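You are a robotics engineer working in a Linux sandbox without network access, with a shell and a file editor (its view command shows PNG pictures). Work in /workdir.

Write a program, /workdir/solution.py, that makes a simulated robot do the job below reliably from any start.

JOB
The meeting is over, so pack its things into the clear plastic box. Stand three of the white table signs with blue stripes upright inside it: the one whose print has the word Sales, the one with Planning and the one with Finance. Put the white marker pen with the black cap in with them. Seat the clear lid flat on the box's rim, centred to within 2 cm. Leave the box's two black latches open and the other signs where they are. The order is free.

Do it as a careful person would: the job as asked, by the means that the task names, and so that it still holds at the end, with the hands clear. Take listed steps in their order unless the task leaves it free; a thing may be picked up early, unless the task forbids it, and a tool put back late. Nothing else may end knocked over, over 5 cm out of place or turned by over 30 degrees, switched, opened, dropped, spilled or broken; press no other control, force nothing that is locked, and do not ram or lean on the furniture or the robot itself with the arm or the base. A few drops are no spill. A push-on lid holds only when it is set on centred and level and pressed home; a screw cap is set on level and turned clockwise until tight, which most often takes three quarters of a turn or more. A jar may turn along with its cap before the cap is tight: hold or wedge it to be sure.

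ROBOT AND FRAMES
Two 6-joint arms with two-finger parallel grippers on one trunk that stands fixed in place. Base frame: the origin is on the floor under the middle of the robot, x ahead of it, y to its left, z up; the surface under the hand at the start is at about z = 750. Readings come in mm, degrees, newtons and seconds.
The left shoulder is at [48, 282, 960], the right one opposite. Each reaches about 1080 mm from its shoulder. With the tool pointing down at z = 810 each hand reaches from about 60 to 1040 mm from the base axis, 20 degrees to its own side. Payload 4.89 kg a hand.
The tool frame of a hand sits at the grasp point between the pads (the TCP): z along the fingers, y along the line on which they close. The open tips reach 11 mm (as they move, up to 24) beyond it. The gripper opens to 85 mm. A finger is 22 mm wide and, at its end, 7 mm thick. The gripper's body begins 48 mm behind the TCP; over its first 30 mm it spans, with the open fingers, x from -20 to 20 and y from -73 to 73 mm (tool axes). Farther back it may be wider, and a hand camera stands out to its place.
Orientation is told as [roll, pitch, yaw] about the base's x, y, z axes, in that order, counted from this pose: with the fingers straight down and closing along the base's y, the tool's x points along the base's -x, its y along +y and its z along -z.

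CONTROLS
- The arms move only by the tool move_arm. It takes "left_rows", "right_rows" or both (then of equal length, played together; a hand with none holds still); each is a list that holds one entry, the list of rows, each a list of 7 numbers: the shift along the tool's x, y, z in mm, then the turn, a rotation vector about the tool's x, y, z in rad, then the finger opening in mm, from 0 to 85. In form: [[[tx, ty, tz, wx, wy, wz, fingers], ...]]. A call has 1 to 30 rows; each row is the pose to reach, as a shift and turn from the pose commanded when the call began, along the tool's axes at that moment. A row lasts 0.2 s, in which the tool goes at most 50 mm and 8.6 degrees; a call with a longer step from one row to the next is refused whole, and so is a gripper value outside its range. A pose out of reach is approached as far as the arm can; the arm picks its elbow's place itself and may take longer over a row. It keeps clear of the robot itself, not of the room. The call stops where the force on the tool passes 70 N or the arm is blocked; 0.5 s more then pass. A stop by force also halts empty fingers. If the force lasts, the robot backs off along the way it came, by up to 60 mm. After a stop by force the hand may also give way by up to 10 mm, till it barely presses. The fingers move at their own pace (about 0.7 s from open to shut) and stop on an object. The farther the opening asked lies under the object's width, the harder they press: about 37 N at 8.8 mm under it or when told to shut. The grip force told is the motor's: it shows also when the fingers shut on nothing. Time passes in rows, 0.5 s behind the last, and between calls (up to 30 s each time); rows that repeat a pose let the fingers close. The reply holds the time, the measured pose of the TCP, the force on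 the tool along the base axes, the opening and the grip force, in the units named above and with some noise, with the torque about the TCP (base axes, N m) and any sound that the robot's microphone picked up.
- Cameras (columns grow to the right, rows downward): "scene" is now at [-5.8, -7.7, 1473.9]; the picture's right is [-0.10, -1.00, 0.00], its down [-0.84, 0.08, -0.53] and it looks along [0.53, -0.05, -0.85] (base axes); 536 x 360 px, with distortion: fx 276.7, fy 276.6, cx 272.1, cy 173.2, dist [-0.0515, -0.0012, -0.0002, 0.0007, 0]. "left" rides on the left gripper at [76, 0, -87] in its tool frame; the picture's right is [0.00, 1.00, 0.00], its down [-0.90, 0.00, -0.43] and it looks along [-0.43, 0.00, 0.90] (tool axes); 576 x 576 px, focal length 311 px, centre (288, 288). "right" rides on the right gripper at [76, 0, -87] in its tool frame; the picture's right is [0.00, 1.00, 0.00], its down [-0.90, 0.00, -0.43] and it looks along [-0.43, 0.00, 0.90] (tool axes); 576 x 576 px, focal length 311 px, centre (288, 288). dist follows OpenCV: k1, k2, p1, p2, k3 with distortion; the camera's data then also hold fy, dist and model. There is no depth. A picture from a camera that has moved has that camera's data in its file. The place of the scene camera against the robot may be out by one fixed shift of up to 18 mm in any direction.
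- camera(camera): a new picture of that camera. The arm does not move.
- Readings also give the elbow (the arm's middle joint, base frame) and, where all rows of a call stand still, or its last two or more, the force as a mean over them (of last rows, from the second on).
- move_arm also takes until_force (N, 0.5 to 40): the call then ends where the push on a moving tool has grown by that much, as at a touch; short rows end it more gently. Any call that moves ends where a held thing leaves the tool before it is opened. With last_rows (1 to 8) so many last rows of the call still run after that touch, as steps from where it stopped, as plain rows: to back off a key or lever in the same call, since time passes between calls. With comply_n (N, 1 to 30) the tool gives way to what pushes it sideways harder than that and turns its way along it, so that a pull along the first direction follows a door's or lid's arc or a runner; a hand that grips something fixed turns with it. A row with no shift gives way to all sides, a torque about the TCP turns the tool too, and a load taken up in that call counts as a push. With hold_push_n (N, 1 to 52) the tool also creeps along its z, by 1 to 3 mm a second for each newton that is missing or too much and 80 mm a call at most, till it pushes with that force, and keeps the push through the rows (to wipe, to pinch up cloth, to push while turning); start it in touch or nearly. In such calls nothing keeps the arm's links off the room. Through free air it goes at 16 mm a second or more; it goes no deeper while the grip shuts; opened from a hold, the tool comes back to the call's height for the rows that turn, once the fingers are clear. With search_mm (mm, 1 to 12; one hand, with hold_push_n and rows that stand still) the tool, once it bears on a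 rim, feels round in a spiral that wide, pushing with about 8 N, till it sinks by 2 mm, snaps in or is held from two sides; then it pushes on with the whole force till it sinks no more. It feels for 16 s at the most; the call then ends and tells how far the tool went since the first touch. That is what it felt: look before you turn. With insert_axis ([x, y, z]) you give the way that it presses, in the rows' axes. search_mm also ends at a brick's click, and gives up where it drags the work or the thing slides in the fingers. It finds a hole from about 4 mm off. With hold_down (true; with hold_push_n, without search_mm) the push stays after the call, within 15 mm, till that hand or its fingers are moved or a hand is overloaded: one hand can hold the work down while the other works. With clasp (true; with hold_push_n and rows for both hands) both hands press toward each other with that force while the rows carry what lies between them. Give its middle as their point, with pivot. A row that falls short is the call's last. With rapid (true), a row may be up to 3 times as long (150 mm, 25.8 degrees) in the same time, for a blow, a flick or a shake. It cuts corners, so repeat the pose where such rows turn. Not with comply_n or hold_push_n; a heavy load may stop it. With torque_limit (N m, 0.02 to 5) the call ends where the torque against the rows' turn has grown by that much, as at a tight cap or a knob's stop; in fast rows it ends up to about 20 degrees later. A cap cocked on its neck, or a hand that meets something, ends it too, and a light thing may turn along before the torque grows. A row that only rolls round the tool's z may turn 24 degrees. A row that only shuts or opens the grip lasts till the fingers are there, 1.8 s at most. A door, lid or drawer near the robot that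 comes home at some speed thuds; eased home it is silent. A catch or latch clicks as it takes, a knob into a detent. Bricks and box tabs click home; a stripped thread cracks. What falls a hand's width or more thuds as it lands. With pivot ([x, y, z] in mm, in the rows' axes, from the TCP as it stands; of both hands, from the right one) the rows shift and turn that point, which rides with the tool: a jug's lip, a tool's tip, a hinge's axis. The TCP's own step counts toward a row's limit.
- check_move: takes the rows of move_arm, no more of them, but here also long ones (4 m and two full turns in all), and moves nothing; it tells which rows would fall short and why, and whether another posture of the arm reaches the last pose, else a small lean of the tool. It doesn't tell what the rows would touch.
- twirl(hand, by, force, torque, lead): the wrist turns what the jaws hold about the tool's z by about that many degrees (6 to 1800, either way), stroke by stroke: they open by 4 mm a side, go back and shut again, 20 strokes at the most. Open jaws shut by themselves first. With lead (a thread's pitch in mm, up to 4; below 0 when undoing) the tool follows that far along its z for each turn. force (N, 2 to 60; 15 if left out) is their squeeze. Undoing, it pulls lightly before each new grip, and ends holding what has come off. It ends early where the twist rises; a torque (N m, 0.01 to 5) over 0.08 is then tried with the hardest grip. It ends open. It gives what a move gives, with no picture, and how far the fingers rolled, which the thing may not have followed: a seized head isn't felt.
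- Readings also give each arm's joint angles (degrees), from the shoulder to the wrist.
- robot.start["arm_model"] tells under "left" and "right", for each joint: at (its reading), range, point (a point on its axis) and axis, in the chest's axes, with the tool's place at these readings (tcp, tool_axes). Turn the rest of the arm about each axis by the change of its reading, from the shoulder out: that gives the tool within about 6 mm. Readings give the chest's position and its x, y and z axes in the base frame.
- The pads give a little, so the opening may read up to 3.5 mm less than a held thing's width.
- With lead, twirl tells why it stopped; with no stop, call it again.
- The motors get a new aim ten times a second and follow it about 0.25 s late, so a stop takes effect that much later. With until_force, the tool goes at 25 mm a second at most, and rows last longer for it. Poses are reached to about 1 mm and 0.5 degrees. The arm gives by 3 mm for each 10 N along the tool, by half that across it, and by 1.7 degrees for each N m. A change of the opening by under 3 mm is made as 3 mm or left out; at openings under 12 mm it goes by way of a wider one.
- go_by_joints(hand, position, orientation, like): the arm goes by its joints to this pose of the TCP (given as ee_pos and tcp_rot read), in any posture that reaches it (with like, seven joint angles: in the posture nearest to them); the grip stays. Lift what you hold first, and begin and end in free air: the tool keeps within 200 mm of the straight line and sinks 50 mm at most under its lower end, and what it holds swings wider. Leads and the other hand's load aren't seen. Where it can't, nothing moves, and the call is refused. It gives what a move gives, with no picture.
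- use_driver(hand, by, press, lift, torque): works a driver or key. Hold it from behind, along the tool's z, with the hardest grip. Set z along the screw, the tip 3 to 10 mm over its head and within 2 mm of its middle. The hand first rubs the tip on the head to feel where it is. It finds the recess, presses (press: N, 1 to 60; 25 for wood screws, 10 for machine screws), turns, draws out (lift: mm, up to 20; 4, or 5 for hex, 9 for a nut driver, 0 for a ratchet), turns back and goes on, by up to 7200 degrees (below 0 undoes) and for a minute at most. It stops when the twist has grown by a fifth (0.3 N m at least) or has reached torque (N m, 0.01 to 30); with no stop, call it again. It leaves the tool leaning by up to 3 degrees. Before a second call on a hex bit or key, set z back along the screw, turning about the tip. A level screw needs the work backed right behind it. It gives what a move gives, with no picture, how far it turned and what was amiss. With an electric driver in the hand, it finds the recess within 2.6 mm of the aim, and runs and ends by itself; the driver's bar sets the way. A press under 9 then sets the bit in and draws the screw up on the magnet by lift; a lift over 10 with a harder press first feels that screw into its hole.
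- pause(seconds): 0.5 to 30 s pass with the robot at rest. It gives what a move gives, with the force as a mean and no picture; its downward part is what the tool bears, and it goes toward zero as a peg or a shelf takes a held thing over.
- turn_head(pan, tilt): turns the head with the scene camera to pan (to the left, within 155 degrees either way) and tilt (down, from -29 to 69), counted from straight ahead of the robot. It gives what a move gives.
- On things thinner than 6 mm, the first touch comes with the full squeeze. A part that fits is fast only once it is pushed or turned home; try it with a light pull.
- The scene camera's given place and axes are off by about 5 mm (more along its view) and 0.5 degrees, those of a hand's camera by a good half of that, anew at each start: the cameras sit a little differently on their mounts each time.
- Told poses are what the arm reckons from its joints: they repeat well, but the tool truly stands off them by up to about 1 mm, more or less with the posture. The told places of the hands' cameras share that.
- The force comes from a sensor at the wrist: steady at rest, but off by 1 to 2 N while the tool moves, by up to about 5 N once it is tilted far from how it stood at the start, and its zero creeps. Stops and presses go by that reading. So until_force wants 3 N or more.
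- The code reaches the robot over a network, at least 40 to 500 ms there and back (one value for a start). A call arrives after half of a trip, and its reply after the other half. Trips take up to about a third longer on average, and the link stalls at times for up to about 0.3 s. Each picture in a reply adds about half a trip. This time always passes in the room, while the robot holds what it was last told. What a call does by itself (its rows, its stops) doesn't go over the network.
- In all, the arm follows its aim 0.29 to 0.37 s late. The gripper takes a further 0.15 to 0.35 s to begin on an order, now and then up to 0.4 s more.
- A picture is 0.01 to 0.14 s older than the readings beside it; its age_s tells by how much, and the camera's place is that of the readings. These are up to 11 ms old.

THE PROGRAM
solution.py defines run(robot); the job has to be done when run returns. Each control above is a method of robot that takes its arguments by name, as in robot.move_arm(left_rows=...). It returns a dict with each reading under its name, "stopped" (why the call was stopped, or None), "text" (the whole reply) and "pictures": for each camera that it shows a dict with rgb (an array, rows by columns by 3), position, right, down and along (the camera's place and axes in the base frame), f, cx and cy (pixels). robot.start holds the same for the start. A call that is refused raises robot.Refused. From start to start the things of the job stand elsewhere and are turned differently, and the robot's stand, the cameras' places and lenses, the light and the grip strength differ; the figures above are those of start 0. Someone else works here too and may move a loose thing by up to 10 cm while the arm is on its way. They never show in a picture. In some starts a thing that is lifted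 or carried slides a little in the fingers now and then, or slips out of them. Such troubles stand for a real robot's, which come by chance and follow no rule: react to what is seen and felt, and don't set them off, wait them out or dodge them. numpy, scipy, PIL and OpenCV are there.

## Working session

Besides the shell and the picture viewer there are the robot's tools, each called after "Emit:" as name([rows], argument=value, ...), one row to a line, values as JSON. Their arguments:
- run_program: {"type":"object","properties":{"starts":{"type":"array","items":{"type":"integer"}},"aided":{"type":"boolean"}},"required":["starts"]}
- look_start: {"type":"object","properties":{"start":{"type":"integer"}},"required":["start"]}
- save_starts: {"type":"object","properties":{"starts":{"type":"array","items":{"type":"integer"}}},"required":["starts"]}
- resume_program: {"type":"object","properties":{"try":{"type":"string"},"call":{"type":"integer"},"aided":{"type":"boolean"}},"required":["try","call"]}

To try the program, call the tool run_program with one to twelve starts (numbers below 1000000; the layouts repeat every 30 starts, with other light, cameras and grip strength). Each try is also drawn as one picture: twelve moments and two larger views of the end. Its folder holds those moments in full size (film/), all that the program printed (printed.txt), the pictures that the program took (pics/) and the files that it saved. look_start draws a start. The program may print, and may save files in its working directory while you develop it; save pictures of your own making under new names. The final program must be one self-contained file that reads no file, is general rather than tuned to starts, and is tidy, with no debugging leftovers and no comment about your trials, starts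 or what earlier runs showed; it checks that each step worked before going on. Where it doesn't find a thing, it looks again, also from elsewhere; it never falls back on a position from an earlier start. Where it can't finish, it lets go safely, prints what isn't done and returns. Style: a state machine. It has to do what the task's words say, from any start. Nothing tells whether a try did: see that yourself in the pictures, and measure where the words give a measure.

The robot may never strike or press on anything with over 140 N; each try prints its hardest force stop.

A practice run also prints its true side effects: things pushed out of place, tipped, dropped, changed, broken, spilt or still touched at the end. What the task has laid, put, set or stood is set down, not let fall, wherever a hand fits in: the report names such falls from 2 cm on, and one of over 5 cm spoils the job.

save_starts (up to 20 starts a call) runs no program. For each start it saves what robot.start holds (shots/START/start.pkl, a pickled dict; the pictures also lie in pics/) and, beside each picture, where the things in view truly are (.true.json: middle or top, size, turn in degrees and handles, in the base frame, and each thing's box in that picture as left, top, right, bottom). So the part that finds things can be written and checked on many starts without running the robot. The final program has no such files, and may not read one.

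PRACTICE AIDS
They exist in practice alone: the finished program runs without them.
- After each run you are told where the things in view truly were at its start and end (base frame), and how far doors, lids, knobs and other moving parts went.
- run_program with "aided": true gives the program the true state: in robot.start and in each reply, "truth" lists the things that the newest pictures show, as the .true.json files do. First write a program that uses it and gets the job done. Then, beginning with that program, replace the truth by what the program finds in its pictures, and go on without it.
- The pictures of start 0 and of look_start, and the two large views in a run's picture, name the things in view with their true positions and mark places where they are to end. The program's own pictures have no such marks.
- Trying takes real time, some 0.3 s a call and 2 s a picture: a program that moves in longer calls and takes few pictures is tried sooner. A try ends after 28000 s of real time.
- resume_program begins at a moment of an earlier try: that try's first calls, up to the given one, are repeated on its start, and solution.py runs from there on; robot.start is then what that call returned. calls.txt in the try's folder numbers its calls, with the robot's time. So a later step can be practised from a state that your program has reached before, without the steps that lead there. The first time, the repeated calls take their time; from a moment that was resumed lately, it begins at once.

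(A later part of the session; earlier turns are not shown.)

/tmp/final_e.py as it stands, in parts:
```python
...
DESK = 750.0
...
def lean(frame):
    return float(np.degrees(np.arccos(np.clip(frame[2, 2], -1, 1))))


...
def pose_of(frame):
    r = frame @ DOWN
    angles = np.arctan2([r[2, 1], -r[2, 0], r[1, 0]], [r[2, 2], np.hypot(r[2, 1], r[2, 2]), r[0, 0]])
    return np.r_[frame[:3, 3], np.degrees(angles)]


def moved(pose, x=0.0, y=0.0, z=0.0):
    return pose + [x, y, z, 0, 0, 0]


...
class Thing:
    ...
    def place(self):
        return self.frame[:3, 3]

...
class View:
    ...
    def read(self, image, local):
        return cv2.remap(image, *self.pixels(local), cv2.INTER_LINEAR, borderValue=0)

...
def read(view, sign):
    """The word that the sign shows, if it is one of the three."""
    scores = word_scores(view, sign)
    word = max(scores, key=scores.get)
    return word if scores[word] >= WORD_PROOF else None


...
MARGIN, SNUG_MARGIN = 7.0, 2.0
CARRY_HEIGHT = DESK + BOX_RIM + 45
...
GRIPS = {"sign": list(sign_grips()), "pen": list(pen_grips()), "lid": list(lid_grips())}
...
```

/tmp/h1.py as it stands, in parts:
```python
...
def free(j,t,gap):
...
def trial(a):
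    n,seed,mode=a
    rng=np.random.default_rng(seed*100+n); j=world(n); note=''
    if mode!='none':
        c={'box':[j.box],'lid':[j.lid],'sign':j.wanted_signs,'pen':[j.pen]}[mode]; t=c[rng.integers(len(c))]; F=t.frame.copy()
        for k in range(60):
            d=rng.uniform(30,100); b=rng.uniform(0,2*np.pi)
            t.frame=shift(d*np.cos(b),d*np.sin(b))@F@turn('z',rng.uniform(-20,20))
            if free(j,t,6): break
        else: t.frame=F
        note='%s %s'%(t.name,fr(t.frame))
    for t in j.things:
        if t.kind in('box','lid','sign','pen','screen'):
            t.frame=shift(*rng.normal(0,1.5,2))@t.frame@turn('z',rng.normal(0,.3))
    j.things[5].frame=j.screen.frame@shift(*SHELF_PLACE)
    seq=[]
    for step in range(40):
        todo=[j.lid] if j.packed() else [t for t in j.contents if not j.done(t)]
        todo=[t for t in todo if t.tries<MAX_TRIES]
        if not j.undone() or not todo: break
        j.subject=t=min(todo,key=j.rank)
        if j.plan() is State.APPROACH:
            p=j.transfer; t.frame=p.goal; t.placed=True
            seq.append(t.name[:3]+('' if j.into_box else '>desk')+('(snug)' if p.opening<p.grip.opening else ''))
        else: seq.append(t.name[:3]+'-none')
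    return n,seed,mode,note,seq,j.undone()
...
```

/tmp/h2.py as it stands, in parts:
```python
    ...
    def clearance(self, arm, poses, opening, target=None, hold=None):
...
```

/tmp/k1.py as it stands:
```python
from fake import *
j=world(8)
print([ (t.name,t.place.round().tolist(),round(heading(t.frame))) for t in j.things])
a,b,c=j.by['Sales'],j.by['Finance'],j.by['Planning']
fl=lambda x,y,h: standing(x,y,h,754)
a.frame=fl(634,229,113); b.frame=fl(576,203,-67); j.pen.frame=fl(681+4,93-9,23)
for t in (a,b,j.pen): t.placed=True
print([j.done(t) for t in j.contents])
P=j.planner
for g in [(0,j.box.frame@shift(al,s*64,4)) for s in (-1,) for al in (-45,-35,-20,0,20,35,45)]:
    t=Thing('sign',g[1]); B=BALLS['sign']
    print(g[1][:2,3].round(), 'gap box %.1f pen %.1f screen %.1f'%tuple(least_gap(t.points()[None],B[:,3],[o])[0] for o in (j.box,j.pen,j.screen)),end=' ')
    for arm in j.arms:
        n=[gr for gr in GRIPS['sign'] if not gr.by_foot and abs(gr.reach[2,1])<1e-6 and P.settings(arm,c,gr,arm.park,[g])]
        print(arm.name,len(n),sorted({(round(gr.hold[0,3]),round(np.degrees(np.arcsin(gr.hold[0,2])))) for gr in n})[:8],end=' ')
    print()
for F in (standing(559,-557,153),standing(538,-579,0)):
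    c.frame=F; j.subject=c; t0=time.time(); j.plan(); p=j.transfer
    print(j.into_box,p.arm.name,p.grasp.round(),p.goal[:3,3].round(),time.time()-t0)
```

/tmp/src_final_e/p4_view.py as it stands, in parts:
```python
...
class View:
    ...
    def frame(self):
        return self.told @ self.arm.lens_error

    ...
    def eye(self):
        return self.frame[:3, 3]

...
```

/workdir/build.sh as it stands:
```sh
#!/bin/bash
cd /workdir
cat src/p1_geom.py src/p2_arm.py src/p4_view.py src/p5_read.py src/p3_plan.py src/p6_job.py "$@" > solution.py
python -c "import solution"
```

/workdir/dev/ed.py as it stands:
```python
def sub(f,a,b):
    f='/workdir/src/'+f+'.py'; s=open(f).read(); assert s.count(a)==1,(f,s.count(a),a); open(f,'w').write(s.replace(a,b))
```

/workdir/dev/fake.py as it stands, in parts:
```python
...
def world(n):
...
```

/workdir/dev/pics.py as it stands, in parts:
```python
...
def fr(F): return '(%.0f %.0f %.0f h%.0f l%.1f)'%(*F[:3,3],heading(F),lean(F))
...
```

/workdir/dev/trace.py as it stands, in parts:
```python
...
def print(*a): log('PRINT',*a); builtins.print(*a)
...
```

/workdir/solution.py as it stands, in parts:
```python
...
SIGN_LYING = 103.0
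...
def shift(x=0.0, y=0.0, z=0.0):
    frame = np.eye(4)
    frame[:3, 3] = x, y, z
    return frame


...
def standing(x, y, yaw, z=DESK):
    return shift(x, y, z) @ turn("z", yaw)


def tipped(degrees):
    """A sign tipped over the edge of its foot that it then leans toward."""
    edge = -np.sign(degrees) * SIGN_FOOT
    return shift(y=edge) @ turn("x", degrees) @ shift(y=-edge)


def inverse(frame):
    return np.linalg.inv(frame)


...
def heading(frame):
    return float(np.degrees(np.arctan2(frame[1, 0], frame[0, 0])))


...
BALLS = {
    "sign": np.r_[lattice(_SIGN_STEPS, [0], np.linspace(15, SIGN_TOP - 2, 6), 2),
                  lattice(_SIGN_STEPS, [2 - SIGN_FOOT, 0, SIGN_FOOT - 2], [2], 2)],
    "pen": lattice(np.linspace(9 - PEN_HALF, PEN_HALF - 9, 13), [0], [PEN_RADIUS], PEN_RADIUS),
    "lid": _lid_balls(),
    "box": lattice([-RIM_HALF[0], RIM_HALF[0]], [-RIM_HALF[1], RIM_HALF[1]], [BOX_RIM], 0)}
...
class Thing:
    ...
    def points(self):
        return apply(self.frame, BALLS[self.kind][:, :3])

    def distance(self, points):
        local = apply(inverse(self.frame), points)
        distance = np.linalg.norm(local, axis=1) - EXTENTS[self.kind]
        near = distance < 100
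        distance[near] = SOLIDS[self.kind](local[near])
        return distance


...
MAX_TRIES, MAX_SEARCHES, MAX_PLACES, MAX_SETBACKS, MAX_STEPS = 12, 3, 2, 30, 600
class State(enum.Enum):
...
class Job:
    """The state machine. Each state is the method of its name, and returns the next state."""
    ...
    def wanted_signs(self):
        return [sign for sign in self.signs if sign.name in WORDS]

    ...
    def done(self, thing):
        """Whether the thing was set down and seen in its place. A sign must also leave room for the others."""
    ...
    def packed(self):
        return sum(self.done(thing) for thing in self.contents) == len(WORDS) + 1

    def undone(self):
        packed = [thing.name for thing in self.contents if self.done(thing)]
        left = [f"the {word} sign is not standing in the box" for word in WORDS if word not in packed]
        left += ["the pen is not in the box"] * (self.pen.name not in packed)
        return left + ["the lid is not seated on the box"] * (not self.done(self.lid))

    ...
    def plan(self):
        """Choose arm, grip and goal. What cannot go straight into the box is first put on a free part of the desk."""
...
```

```bash
cd /workdir && cat > /tmp/e188.py <<'EOF'
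from ed import sub
sub('p3_plan','''    def free_places(self, thing):
        """Costs and frames of roomy places on the desk at which the thing could be put down."""
''','''    def can_take(self, arm, thing, frames):
        """For each frame, whether the arm could take the thing there with a plain grip and lift it."""
        able = np.zeros(len(frames), bool)
        for grip in (grip for grip in GRIPS[thing.kind] if not grip.cost and not grip.by_foot):
            poses = np.array([pose_of(frame) for frame in frames @ grip.reach]).reshape(-1, 6)
            able |= np.all([self.clearance(arm, moved(poses, z=rise), grip.opening, thing) >= MARGIN
                            for rise in (0, CARRY_HEIGHT - DESK)], 0)
        return able

    def free_places(self, thing):
        """Costs and frames of roomy places on the desk at which the thing could be put down.

        What is the right way up already may have to change hands, so it goes where both arms can take it.
        """
''')
sub('p3_plan','''        costs = np.linalg.norm(frames[:, :2, 3] - thing.place[:2], axis=1) / 100 + np.maximum(0, 90 - room) / 8
        return [(costs[k], frames[k]) for k in np.argsort(costs) if room[k] >= 30][:250]
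''','''        frames, room = frames[room >= 30], room[room >= 30]
        costs = np.linalg.norm(frames[:, :2, 3] - thing.place[:2], axis=1) / 100 + np.maximum(0, 90 - room) / 8
        if len(frames) and lean(thing.frame) < 5:
            costs += sum(20 * ~self.can_take(arm, thing, frames) for arm in self.arms)
        return [(costs[k], frames[k]) for k in np.argsort(costs)[:250]]
''')
EOF
./py /tmp/e188.py && ./build.sh && OMP_NUM_THREADS=1 ./py /tmp/k1.py | tail -2
python - <<'EOF'
s=open('/tmp/h1.py').read()
s=s.replace("    seq=[]\n","    seq=[]\n    import itertools as it\n    for t,k in zip(j.wanted_signs,list(it.permutations(range(3)))[(seed+(n if mode!='none' else 0))%6]): t.tries=k\n")
s=s.replace("seq.append(t.name[:3]+(''","seq.append(t.name[:3]+p.arm.name[0].upper()+(''")
open('/tmp/h2.py','w').write(s)
EOF
nproc; time OMP_NUM_THREADS=1 timeout 560 ./py /tmp/h2.py none 6 | cut -c1-200 | tail -40
```

```text
False right [ 559. -557.  842.    0.   -0.  -27.] [439.  82. 750.] 9.24370288848877
False right [ 538. -579.  842.    0.   -0.    0.] [439.  82. 750.] 9.26288890838623
2
(8, 1, 'none', '') penL SalR FinL PlaR>desk PlaL lidR 
(8, 3, 'none', '') penL FinL SalR PlaR>desk PlaL lidR 
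failed 0 of 180
real	6m5.846s
user	11m49.236s
sys	0m13.318s
```

```bash
cd /workdir && cp solution.py /tmp/final_f.py && (OMP_NUM_THREADS=1 nohup ./py /tmp/h2.py box,sign,lid 3 > /tmp/h2.out 2>&1 &) ; sleep 15; cat > dev/order.py <<'EOF'

_rank=Job.rank
def rank(self,thing):
    r=_rank(self,thing)
    return r[:3]+(thing.kind=='sign' and thing.place[1]<-450,)+r[3:]
Job.rank=rank
EOF
./build.sh dev/trace.py dev/order.py && echo built
```

```text
built
```

Emit:
run_program(starts=[188,8], aided=true)

```text
start 188: the program ran to its end; ended at 547 s after 266 calls; force stops 0; side effects: none; picture: runs/075_start188/film.png
truly, at the start (base frame, mm): table sign middle [834.0, -198.0, 804.0], turned 102.0 degrees; storage box top [647.0, 196.0, 754.0], turned 113.0 degrees; table sign middle [559.0, -557.0, 804.0], turned 153.0 degrees; table sign middle [361.0, 42.0, 804.0], turned -102.0 degrees; marker pen middle [558.0, 480.0, 759.0], turned -90.0 degrees; clear box lid middle [530.0, -260.0, 758.0], turned 8.0 degrees; rim of the clear storage box top [647.0, 196.0, 881.0], turned 113.0 degrees; right latch of the clear box middle [565.0, 387.0, 860.0], turned to 158.0 degrees (shut 0.0, open 158.0); clear storage box middle [647.0, 196.0, 822.0], turned 113.0 degrees; left latch of the clear box middle [729.0, 4.0, 860.0], turned to 158.0 degrees (shut 0.0, open 158.0); earbud case lid middle [845.0, -512.0, 937.0], turned to -0.0 degrees (shut 0.0, open 100.0)
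truly, at the end (base frame, mm): table sign middle [626.0, 230.0, 808.0], turned -67.0 degrees; storage box top [640.0, 195.0, 754.0], turned 113.0 degrees; table sign middle [685.0, 255.0, 808.0], turned 113.0 degrees; table sign middle [567.0, 204.0, 808.0], turned -67.0 degrees; marker pen middle [675.0, 92.0, 764.0], turned -67.0 degrees; clear box lid middle [641.0, 197.0, 889.0], turned 113.0 degrees; rim of the clear storage box top [640.0, 195.0, 881.0], turned 113.0 degrees; right latch of the clear box middle [560.0, 387.0, 860.0], turned to 158.0 degrees (shut 0.0, open 158.0)
truly, parts that move: right latch of the clear box turns from 0 (shut) to 158 (open) degrees: 158 at the start, 158 to 158 on the way, 158 at the end; left latch of the clear box turns from 0 (shut) to 158 (open) degrees: 158 at the start, 158 to 158 on the way, 158 at the end; earbud case lid turns from 0 (shut) to 100 (open) degrees: -0 at the start, -0 to -0 on the way, -0 at the end; canister flap turns from 0 (shut) to 130 (open) degrees: -0 at the start, -0 to -0 on the way, -0 at the end; right cable flap turns from 0 (shut) to 100 (open) degrees: -0 at the start, -0 to -0 on the way, -0 at the end; right pedestal top drawer slides from 0 (shut) to 360 (open) mm: 0 at the start, 0 to 0 on the way, 0 at the end; drawer key turns from 0 (shut) to 90 (open) degrees: 90 at the start, 90 to 90 on the way, 90 at the end
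Setback in TAKE: the Planning slipped out of the fingers
All is packed and the lid is seated.

start 8: the program ran to its end; ended at 600 s after 277 calls; force stops 0; side effects: none; picture: runs/075_start8/film.png
truly, at the start (base frame, mm): table sign middle [834.0, -198.0, 804.0], turned 102.0 degrees; storage box top [647.0, 196.0, 754.0], turned 113.0 degrees; table sign middle [559.0, -557.0, 804.0], turned 153.0 degrees; table sign middle [361.0, 42.0, 804.0], turned -102.0 degrees; marker pen middle [558.0, 480.0, 759.0], turned -90.0 degrees; clear box lid middle [530.0, -260.0, 758.0], turned 8.0 degrees; rim of the clear storage box top [647.0, 196.0, 881.0], turned 113.0 degrees; right latch of the clear box middle [565.0, 387.0, 860.0], turned to 158.0 degrees (shut 0.0, open 158.0); clear storage box middle [647.0, 196.0, 822.0], turned 113.0 degrees; left latch of the clear box middle [729.0, 4.0, 860.0], turned to 158.0 degrees (shut 0.0, open 158.0); black marker pen cap middle [611.0, 480.0, 760.0], turned -90.0 degrees
truly, at the end (base frame, mm): table sign middle [567.0, 200.0, 808.0], turned 113.0 degrees; storage box top [639.0, 192.0, 754.0], turned 113.0 degrees; table sign middle [684.0, 251.0, 808.0], turned 113.0 degrees; table sign middle [626.0, 226.0, 808.0], turned -67.0 degrees; marker pen middle [673.0, 88.0, 764.0], turned -67.0 degrees; clear box lid middle [641.0, 193.0, 889.0], turned -67.0 degrees; rim of the clear storage box top [639.0, 192.0, 881.0], turned 113.0 degrees; right latch of the clear box middle [558.0, 384.0, 860.0], turned to 158.0 degrees (shut 0.0, open 158.0)
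truly, parts that move: right latch of the clear box turns from 0 (shut) to 158 (open) degrees: 158 at the start, 158 to 158 on the way, 158 at the end; left latch of the clear box turns from 0 (shut) to 158 (open) degrees: 158 at the start, 158 to 158 on the way, 158 at the end; earbud case lid turns from 0 (shut) to 100 (open) degrees: -0 at the start, -0 to -0 on the way, -0 at the end; canister flap turns from 0 (shut) to 130 (open) degrees: -0 at the start, -0 to -0 on the way, -0 at the end; right cable flap turns from 0 (shut) to 100 (open) degrees: -0 at the start, -0 to -0 on the way, -0 at the end; drawer key turns from 0 (shut) to 90 (open) degrees: 90 at the start, 90 to 90 on the way, 90 at the end; right pedestal top drawer slides from 0 (shut) to 360 (open) mm: 0 at the start, 0 to 0 on the way, 0 at the end
Setback in CARRY: the lid slipped out of the fingers
All is packed and the lid is seated.
```

```bash
cd /workdir && for s in 188 8; do echo == $s; grep -E " PLAN " runs/075_start$s/log.txt | cut -c1-150; done; cat /tmp/h2.out | cut -c1-220; pgrep -f h2.py | wc -l
```

```text
== 188
#58-58 t106 cpu0.8 PLAN pen ('left', [567.0, 483.0, 778.0, -8.0, -0.0, -1.0], '', 'box', '(690 97 754 h-157 l0.0)', 2) ->APPROACH
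#86-86 t158 cpu0.8 PLAN Sales ('right', [813.0, -110.0, 852.0, -10.0, -0.0, 102.0], '', 'box', '(632 230 754 h113 l0.0)', 4) ->APPROACH
#117-117 t232 cpu2.2 PLAN Finance ('left', [362.0, 43.0, 842.0, 0.0, -0.0, 78.0], '', 'box', '(574 204 754 h113 l0.0)', 4) ->APPROACH
#146-146 t292 cpu8.5 PLAN Planning ('right', [560.0, -556.0, 842.0, 0.0, -0.0, -27.0], '', 'DESK', '(436 79 750 h120 l0.0)', 2) ->APPROACH
#175-175 t359 cpu8.0 PLAN Planning ('right', [559.0, -555.0, 842.0, 0.0, -0.0, -27.0], '', 'DESK', '(436 79 750 h120 l0.0)', 2) ->APPROACH
#195-195 t416 cpu1.4 PLAN Planning ('left', [436.0, 79.0, 842.0, 0.0, -0.0, 120.0], '', 'box', '(692 255 754 h113 l0.0)', 4) ->APPROACH
#232-232 t487 cpu0.2 PLAN lid ('right', [510.0, -119.0, 777.0, -16.0, -0.0, 8.0], '', 'box', '(646 198 881 h113 l0.0)', 2) ->APPROACH
== 8
#58-58 t121 cpu0.7 PLAN pen ('left', [568.0, 483.0, 778.0, -8.0, -0.0, -1.0], '', 'box', '(690 95 754 h-157 l0.0)', 2) ->APPROACH
#86-86 t176 cpu0.4 PLAN Sales ('right', [825.0, -170.0, 852.0, -18.0, -0.0, 102.0], '', 'box', '(575 204 754 h113 l0.0)', 4) ->APPROACH
#116-116 t247 cpu0.6 PLAN Finance ('left', [361.0, 41.0, 842.0, 0.0, -0.0, 78.0], '', 'box', '(634 229 754 h113 l0.0)', 4) ->APPROACH
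#146-146 t315 cpu7.3 PLAN Planning ('right', [561.0, -557.0, 842.0, 0.0, -0.0, -27.0], '', 'DESK', '(438 81 750 h120 l0.0)', 2) ->APPROACH
#166-166 t372 cpu1.3 PLAN Planning ('left', [439.0, 81.0, 842.0, 0.0, -0.0, 120.0], '', 'box', '(692 253 754 h113 l0.0)', 4) ->APPROACH
#202-202 t444 cpu0.2 PLAN lid ('right', [510.0, -119.0, 777.0, -16.0, -0.0, 8.0], '', 'box', '(646 196 881 h113 l0.0)', 2) ->APPROACH
#243-243 t531 cpu0.3 PLAN lid ('right', [688.0, -229.0, 857.0, 16.0, -25.0, 65.0], '', 'box', '(647 196 881 h113 l0.0)', 2) ->APPROACH
(1, 0, 'box', 'box (533 264 750 h80 l0.0)') pen-none pen-none SalR FinL PlaR pen-none FAIL
(1, 1, 'box', 'box (546 291 750 h89 l0.0)') pen-none pen-none PlaR SalR FinL pen-none FAIL
(2, 0, 'box', 'box (595 284 750 h-76 l0.0)') pen-none pen-none PlaR SalR FinL pen-none FAIL
(2, 2, 'box', 'box (558 257 750 h-76 l0.0)') pen-none pen-none PlaR FinL SalR pen-none FAIL
(8, 0, 'box', 'box (605 239 750 h97 l0.0)') penL>desk penL PlaR SalR FinL lidR 
(21, 1, 'box', 'box (527 285 750 h-78 l0.0)') pen-none pen-none PlaR FinL SalR(snug) pen-none FAIL
(21, 2, 'box', 'box (544 276 750 h-75 l0.0)') pen-none pen-none FinL PlaR Sal-none pen-none Sal-none Sal-none FAIL
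(23, 1, 'box', 'box (678 356 750 h100 l0.0)') penL>desk penL SalL PlaR FinL lidR 
(23, 2, 'box', 'box (616 312 750 h94 l0.0)') penL>desk penL SalR FinL PlaR lidR 
(8, 1, 'sign', 'Sales (771 -221 750 h98 l0.0)') penL FinL SalR PlaR>desk PlaL lidR 
(8, 1, 'lid', 'lid (580 -299 750 h6 l0.0)') penL FinL SalR PlaR>desk PlaL lidR 
failed 6 of 270
0
```

```bash
cd /workdir && ./build.sh && md5sum solution.py /tmp/final_f.py && rm -rf /tmp/src_final_f && cp -r src /tmp/src_final_f && awk 'length>120' solution.py | wc -l; cat dev/pics.py | head -5; grep -n "def fallen_rests" -A12 src/p4_view.py
cat > /tmp/h3.py <<'EOF'
import sys; sys.path.insert(0,'/tmp')
from h2 import *
def rest(j,t,goal,rng):
    F=t.frame.copy()
    for k in range(200):
        u=rng.uniform(0,1)**2; c=F[:2,3]*(1-u)+goal[:2,3]*u+rng.normal(0,35,2)
        base=standing(*c,heading(F)+rng.normal(0,35))
        att=np.eye(4)
        if t.kind=='sign' and rng.random()<.5:
            att=tipped(rng.choice([-1,1])*SIGN_LYING)
        t.frame=base@att
        t.frame=shift(z=DESK-t.lowest)@t.frame if t.kind=='sign' else t.frame
        if free(j,t,1): return
    t.frame=F
def trial3(a):
    n,seed,kind=a
    rng=np.random.default_rng(seed*100+n); j=world(n)
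    victim={'pen':j.pen,'lid':j.lid,'sign':j.wanted_signs[rng.integers(3)]}[kind]
    seq=[]; note=''
    for step in range(40):
        todo=[j.lid] if j.packed() else [t for t in j.contents if not j.done(t)]
        todo=[t for t in todo if t.tries<MAX_TRIES]
        if not j.undone() or not todo: break
        j.subject=t=min(todo,key=j.rank)
        if j.plan() is State.APPROACH:
            p=j.transfer
            if t is victim:
                victim=None; rest(j,t,p.goal,rng); l=inverse(j.box.frame)@t.frame
                note='%s %s boxgap %.0f'%(t.name,fr(t.frame),(j.box.distance(t.points())-BALLS[t.kind][:,3]).min()); seq.append('DROP'); continue
            t.frame=p.goal; t.placed=True
            seq.append(t.name[:3]+p.arm.name[0].upper()+('' if j.into_box else '>desk')+('(snug)' if p.opening<p.grip.opening else ''))
        else: seq.append(t.name[:3]+'-none')
    return n,seed,kind,note,seq,j.undone()
if __name__=='__main__':
    jobs=[(n,s,m) for m in sys.argv[1].split(',') for n in range(30) for s in range(int(sys.argv[2]))]
    bad={}
    with mp.Pool(2) as pool:
        for r in pool.imap(trial3,jobs):
            if len(r[4])>7 or r[5]: print(r[:4],' '.join(r[4]),'FAIL' if r[5] else '',flush=True)
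            bad[r[2]]=bad.get(r[2],0)+bool(r[5])
    print('failed',bad,'of',len(jobs))
EOF
(OMP_NUM_THREADS=1 nohup ./py /tmp/h3.py pen,sign,lid 3 > /tmp/h3.out 2>&1 &); sleep 20; cat /tmp/h3.out | tail -5
```

```text
4a6d13b6ca5cef99e137834ee89c6b75  solution.py
4a6d13b6ca5cef99e137834ee89c6b75  /tmp/final_f.py
0
import sys,glob,json,pickle,re,os,numpy as np,cv2
sys.path.insert(0,'/workdir/dev')
from data import code
G=code('p1_geom','p2_arm','p4_view','p5_read','p3_plan','p6_job'); globals().update({k:v for k,v in G.items() if not k.startswith('__')})
class FA:
453:def fallen_rests(kind):
454-    """The common attitudes in which a thing comes to rest after a fall."""
455-    desk = shift(z=DESK)
456-    if kind == "sign":
457-        return [desk, desk @ tipped(SIGN_LYING)]
458-    if kind == "lid":
459-        perched = shift(z=DESK + LID_SEAT + 7)
460-        return [desk, shift(z=DESK + LID_SEAT), shift(z=DESK + BOX_RIM + 4),
461-                perched @ turn("x", 3), perched @ turn("y", 2.5)]
462-    return [desk]
```

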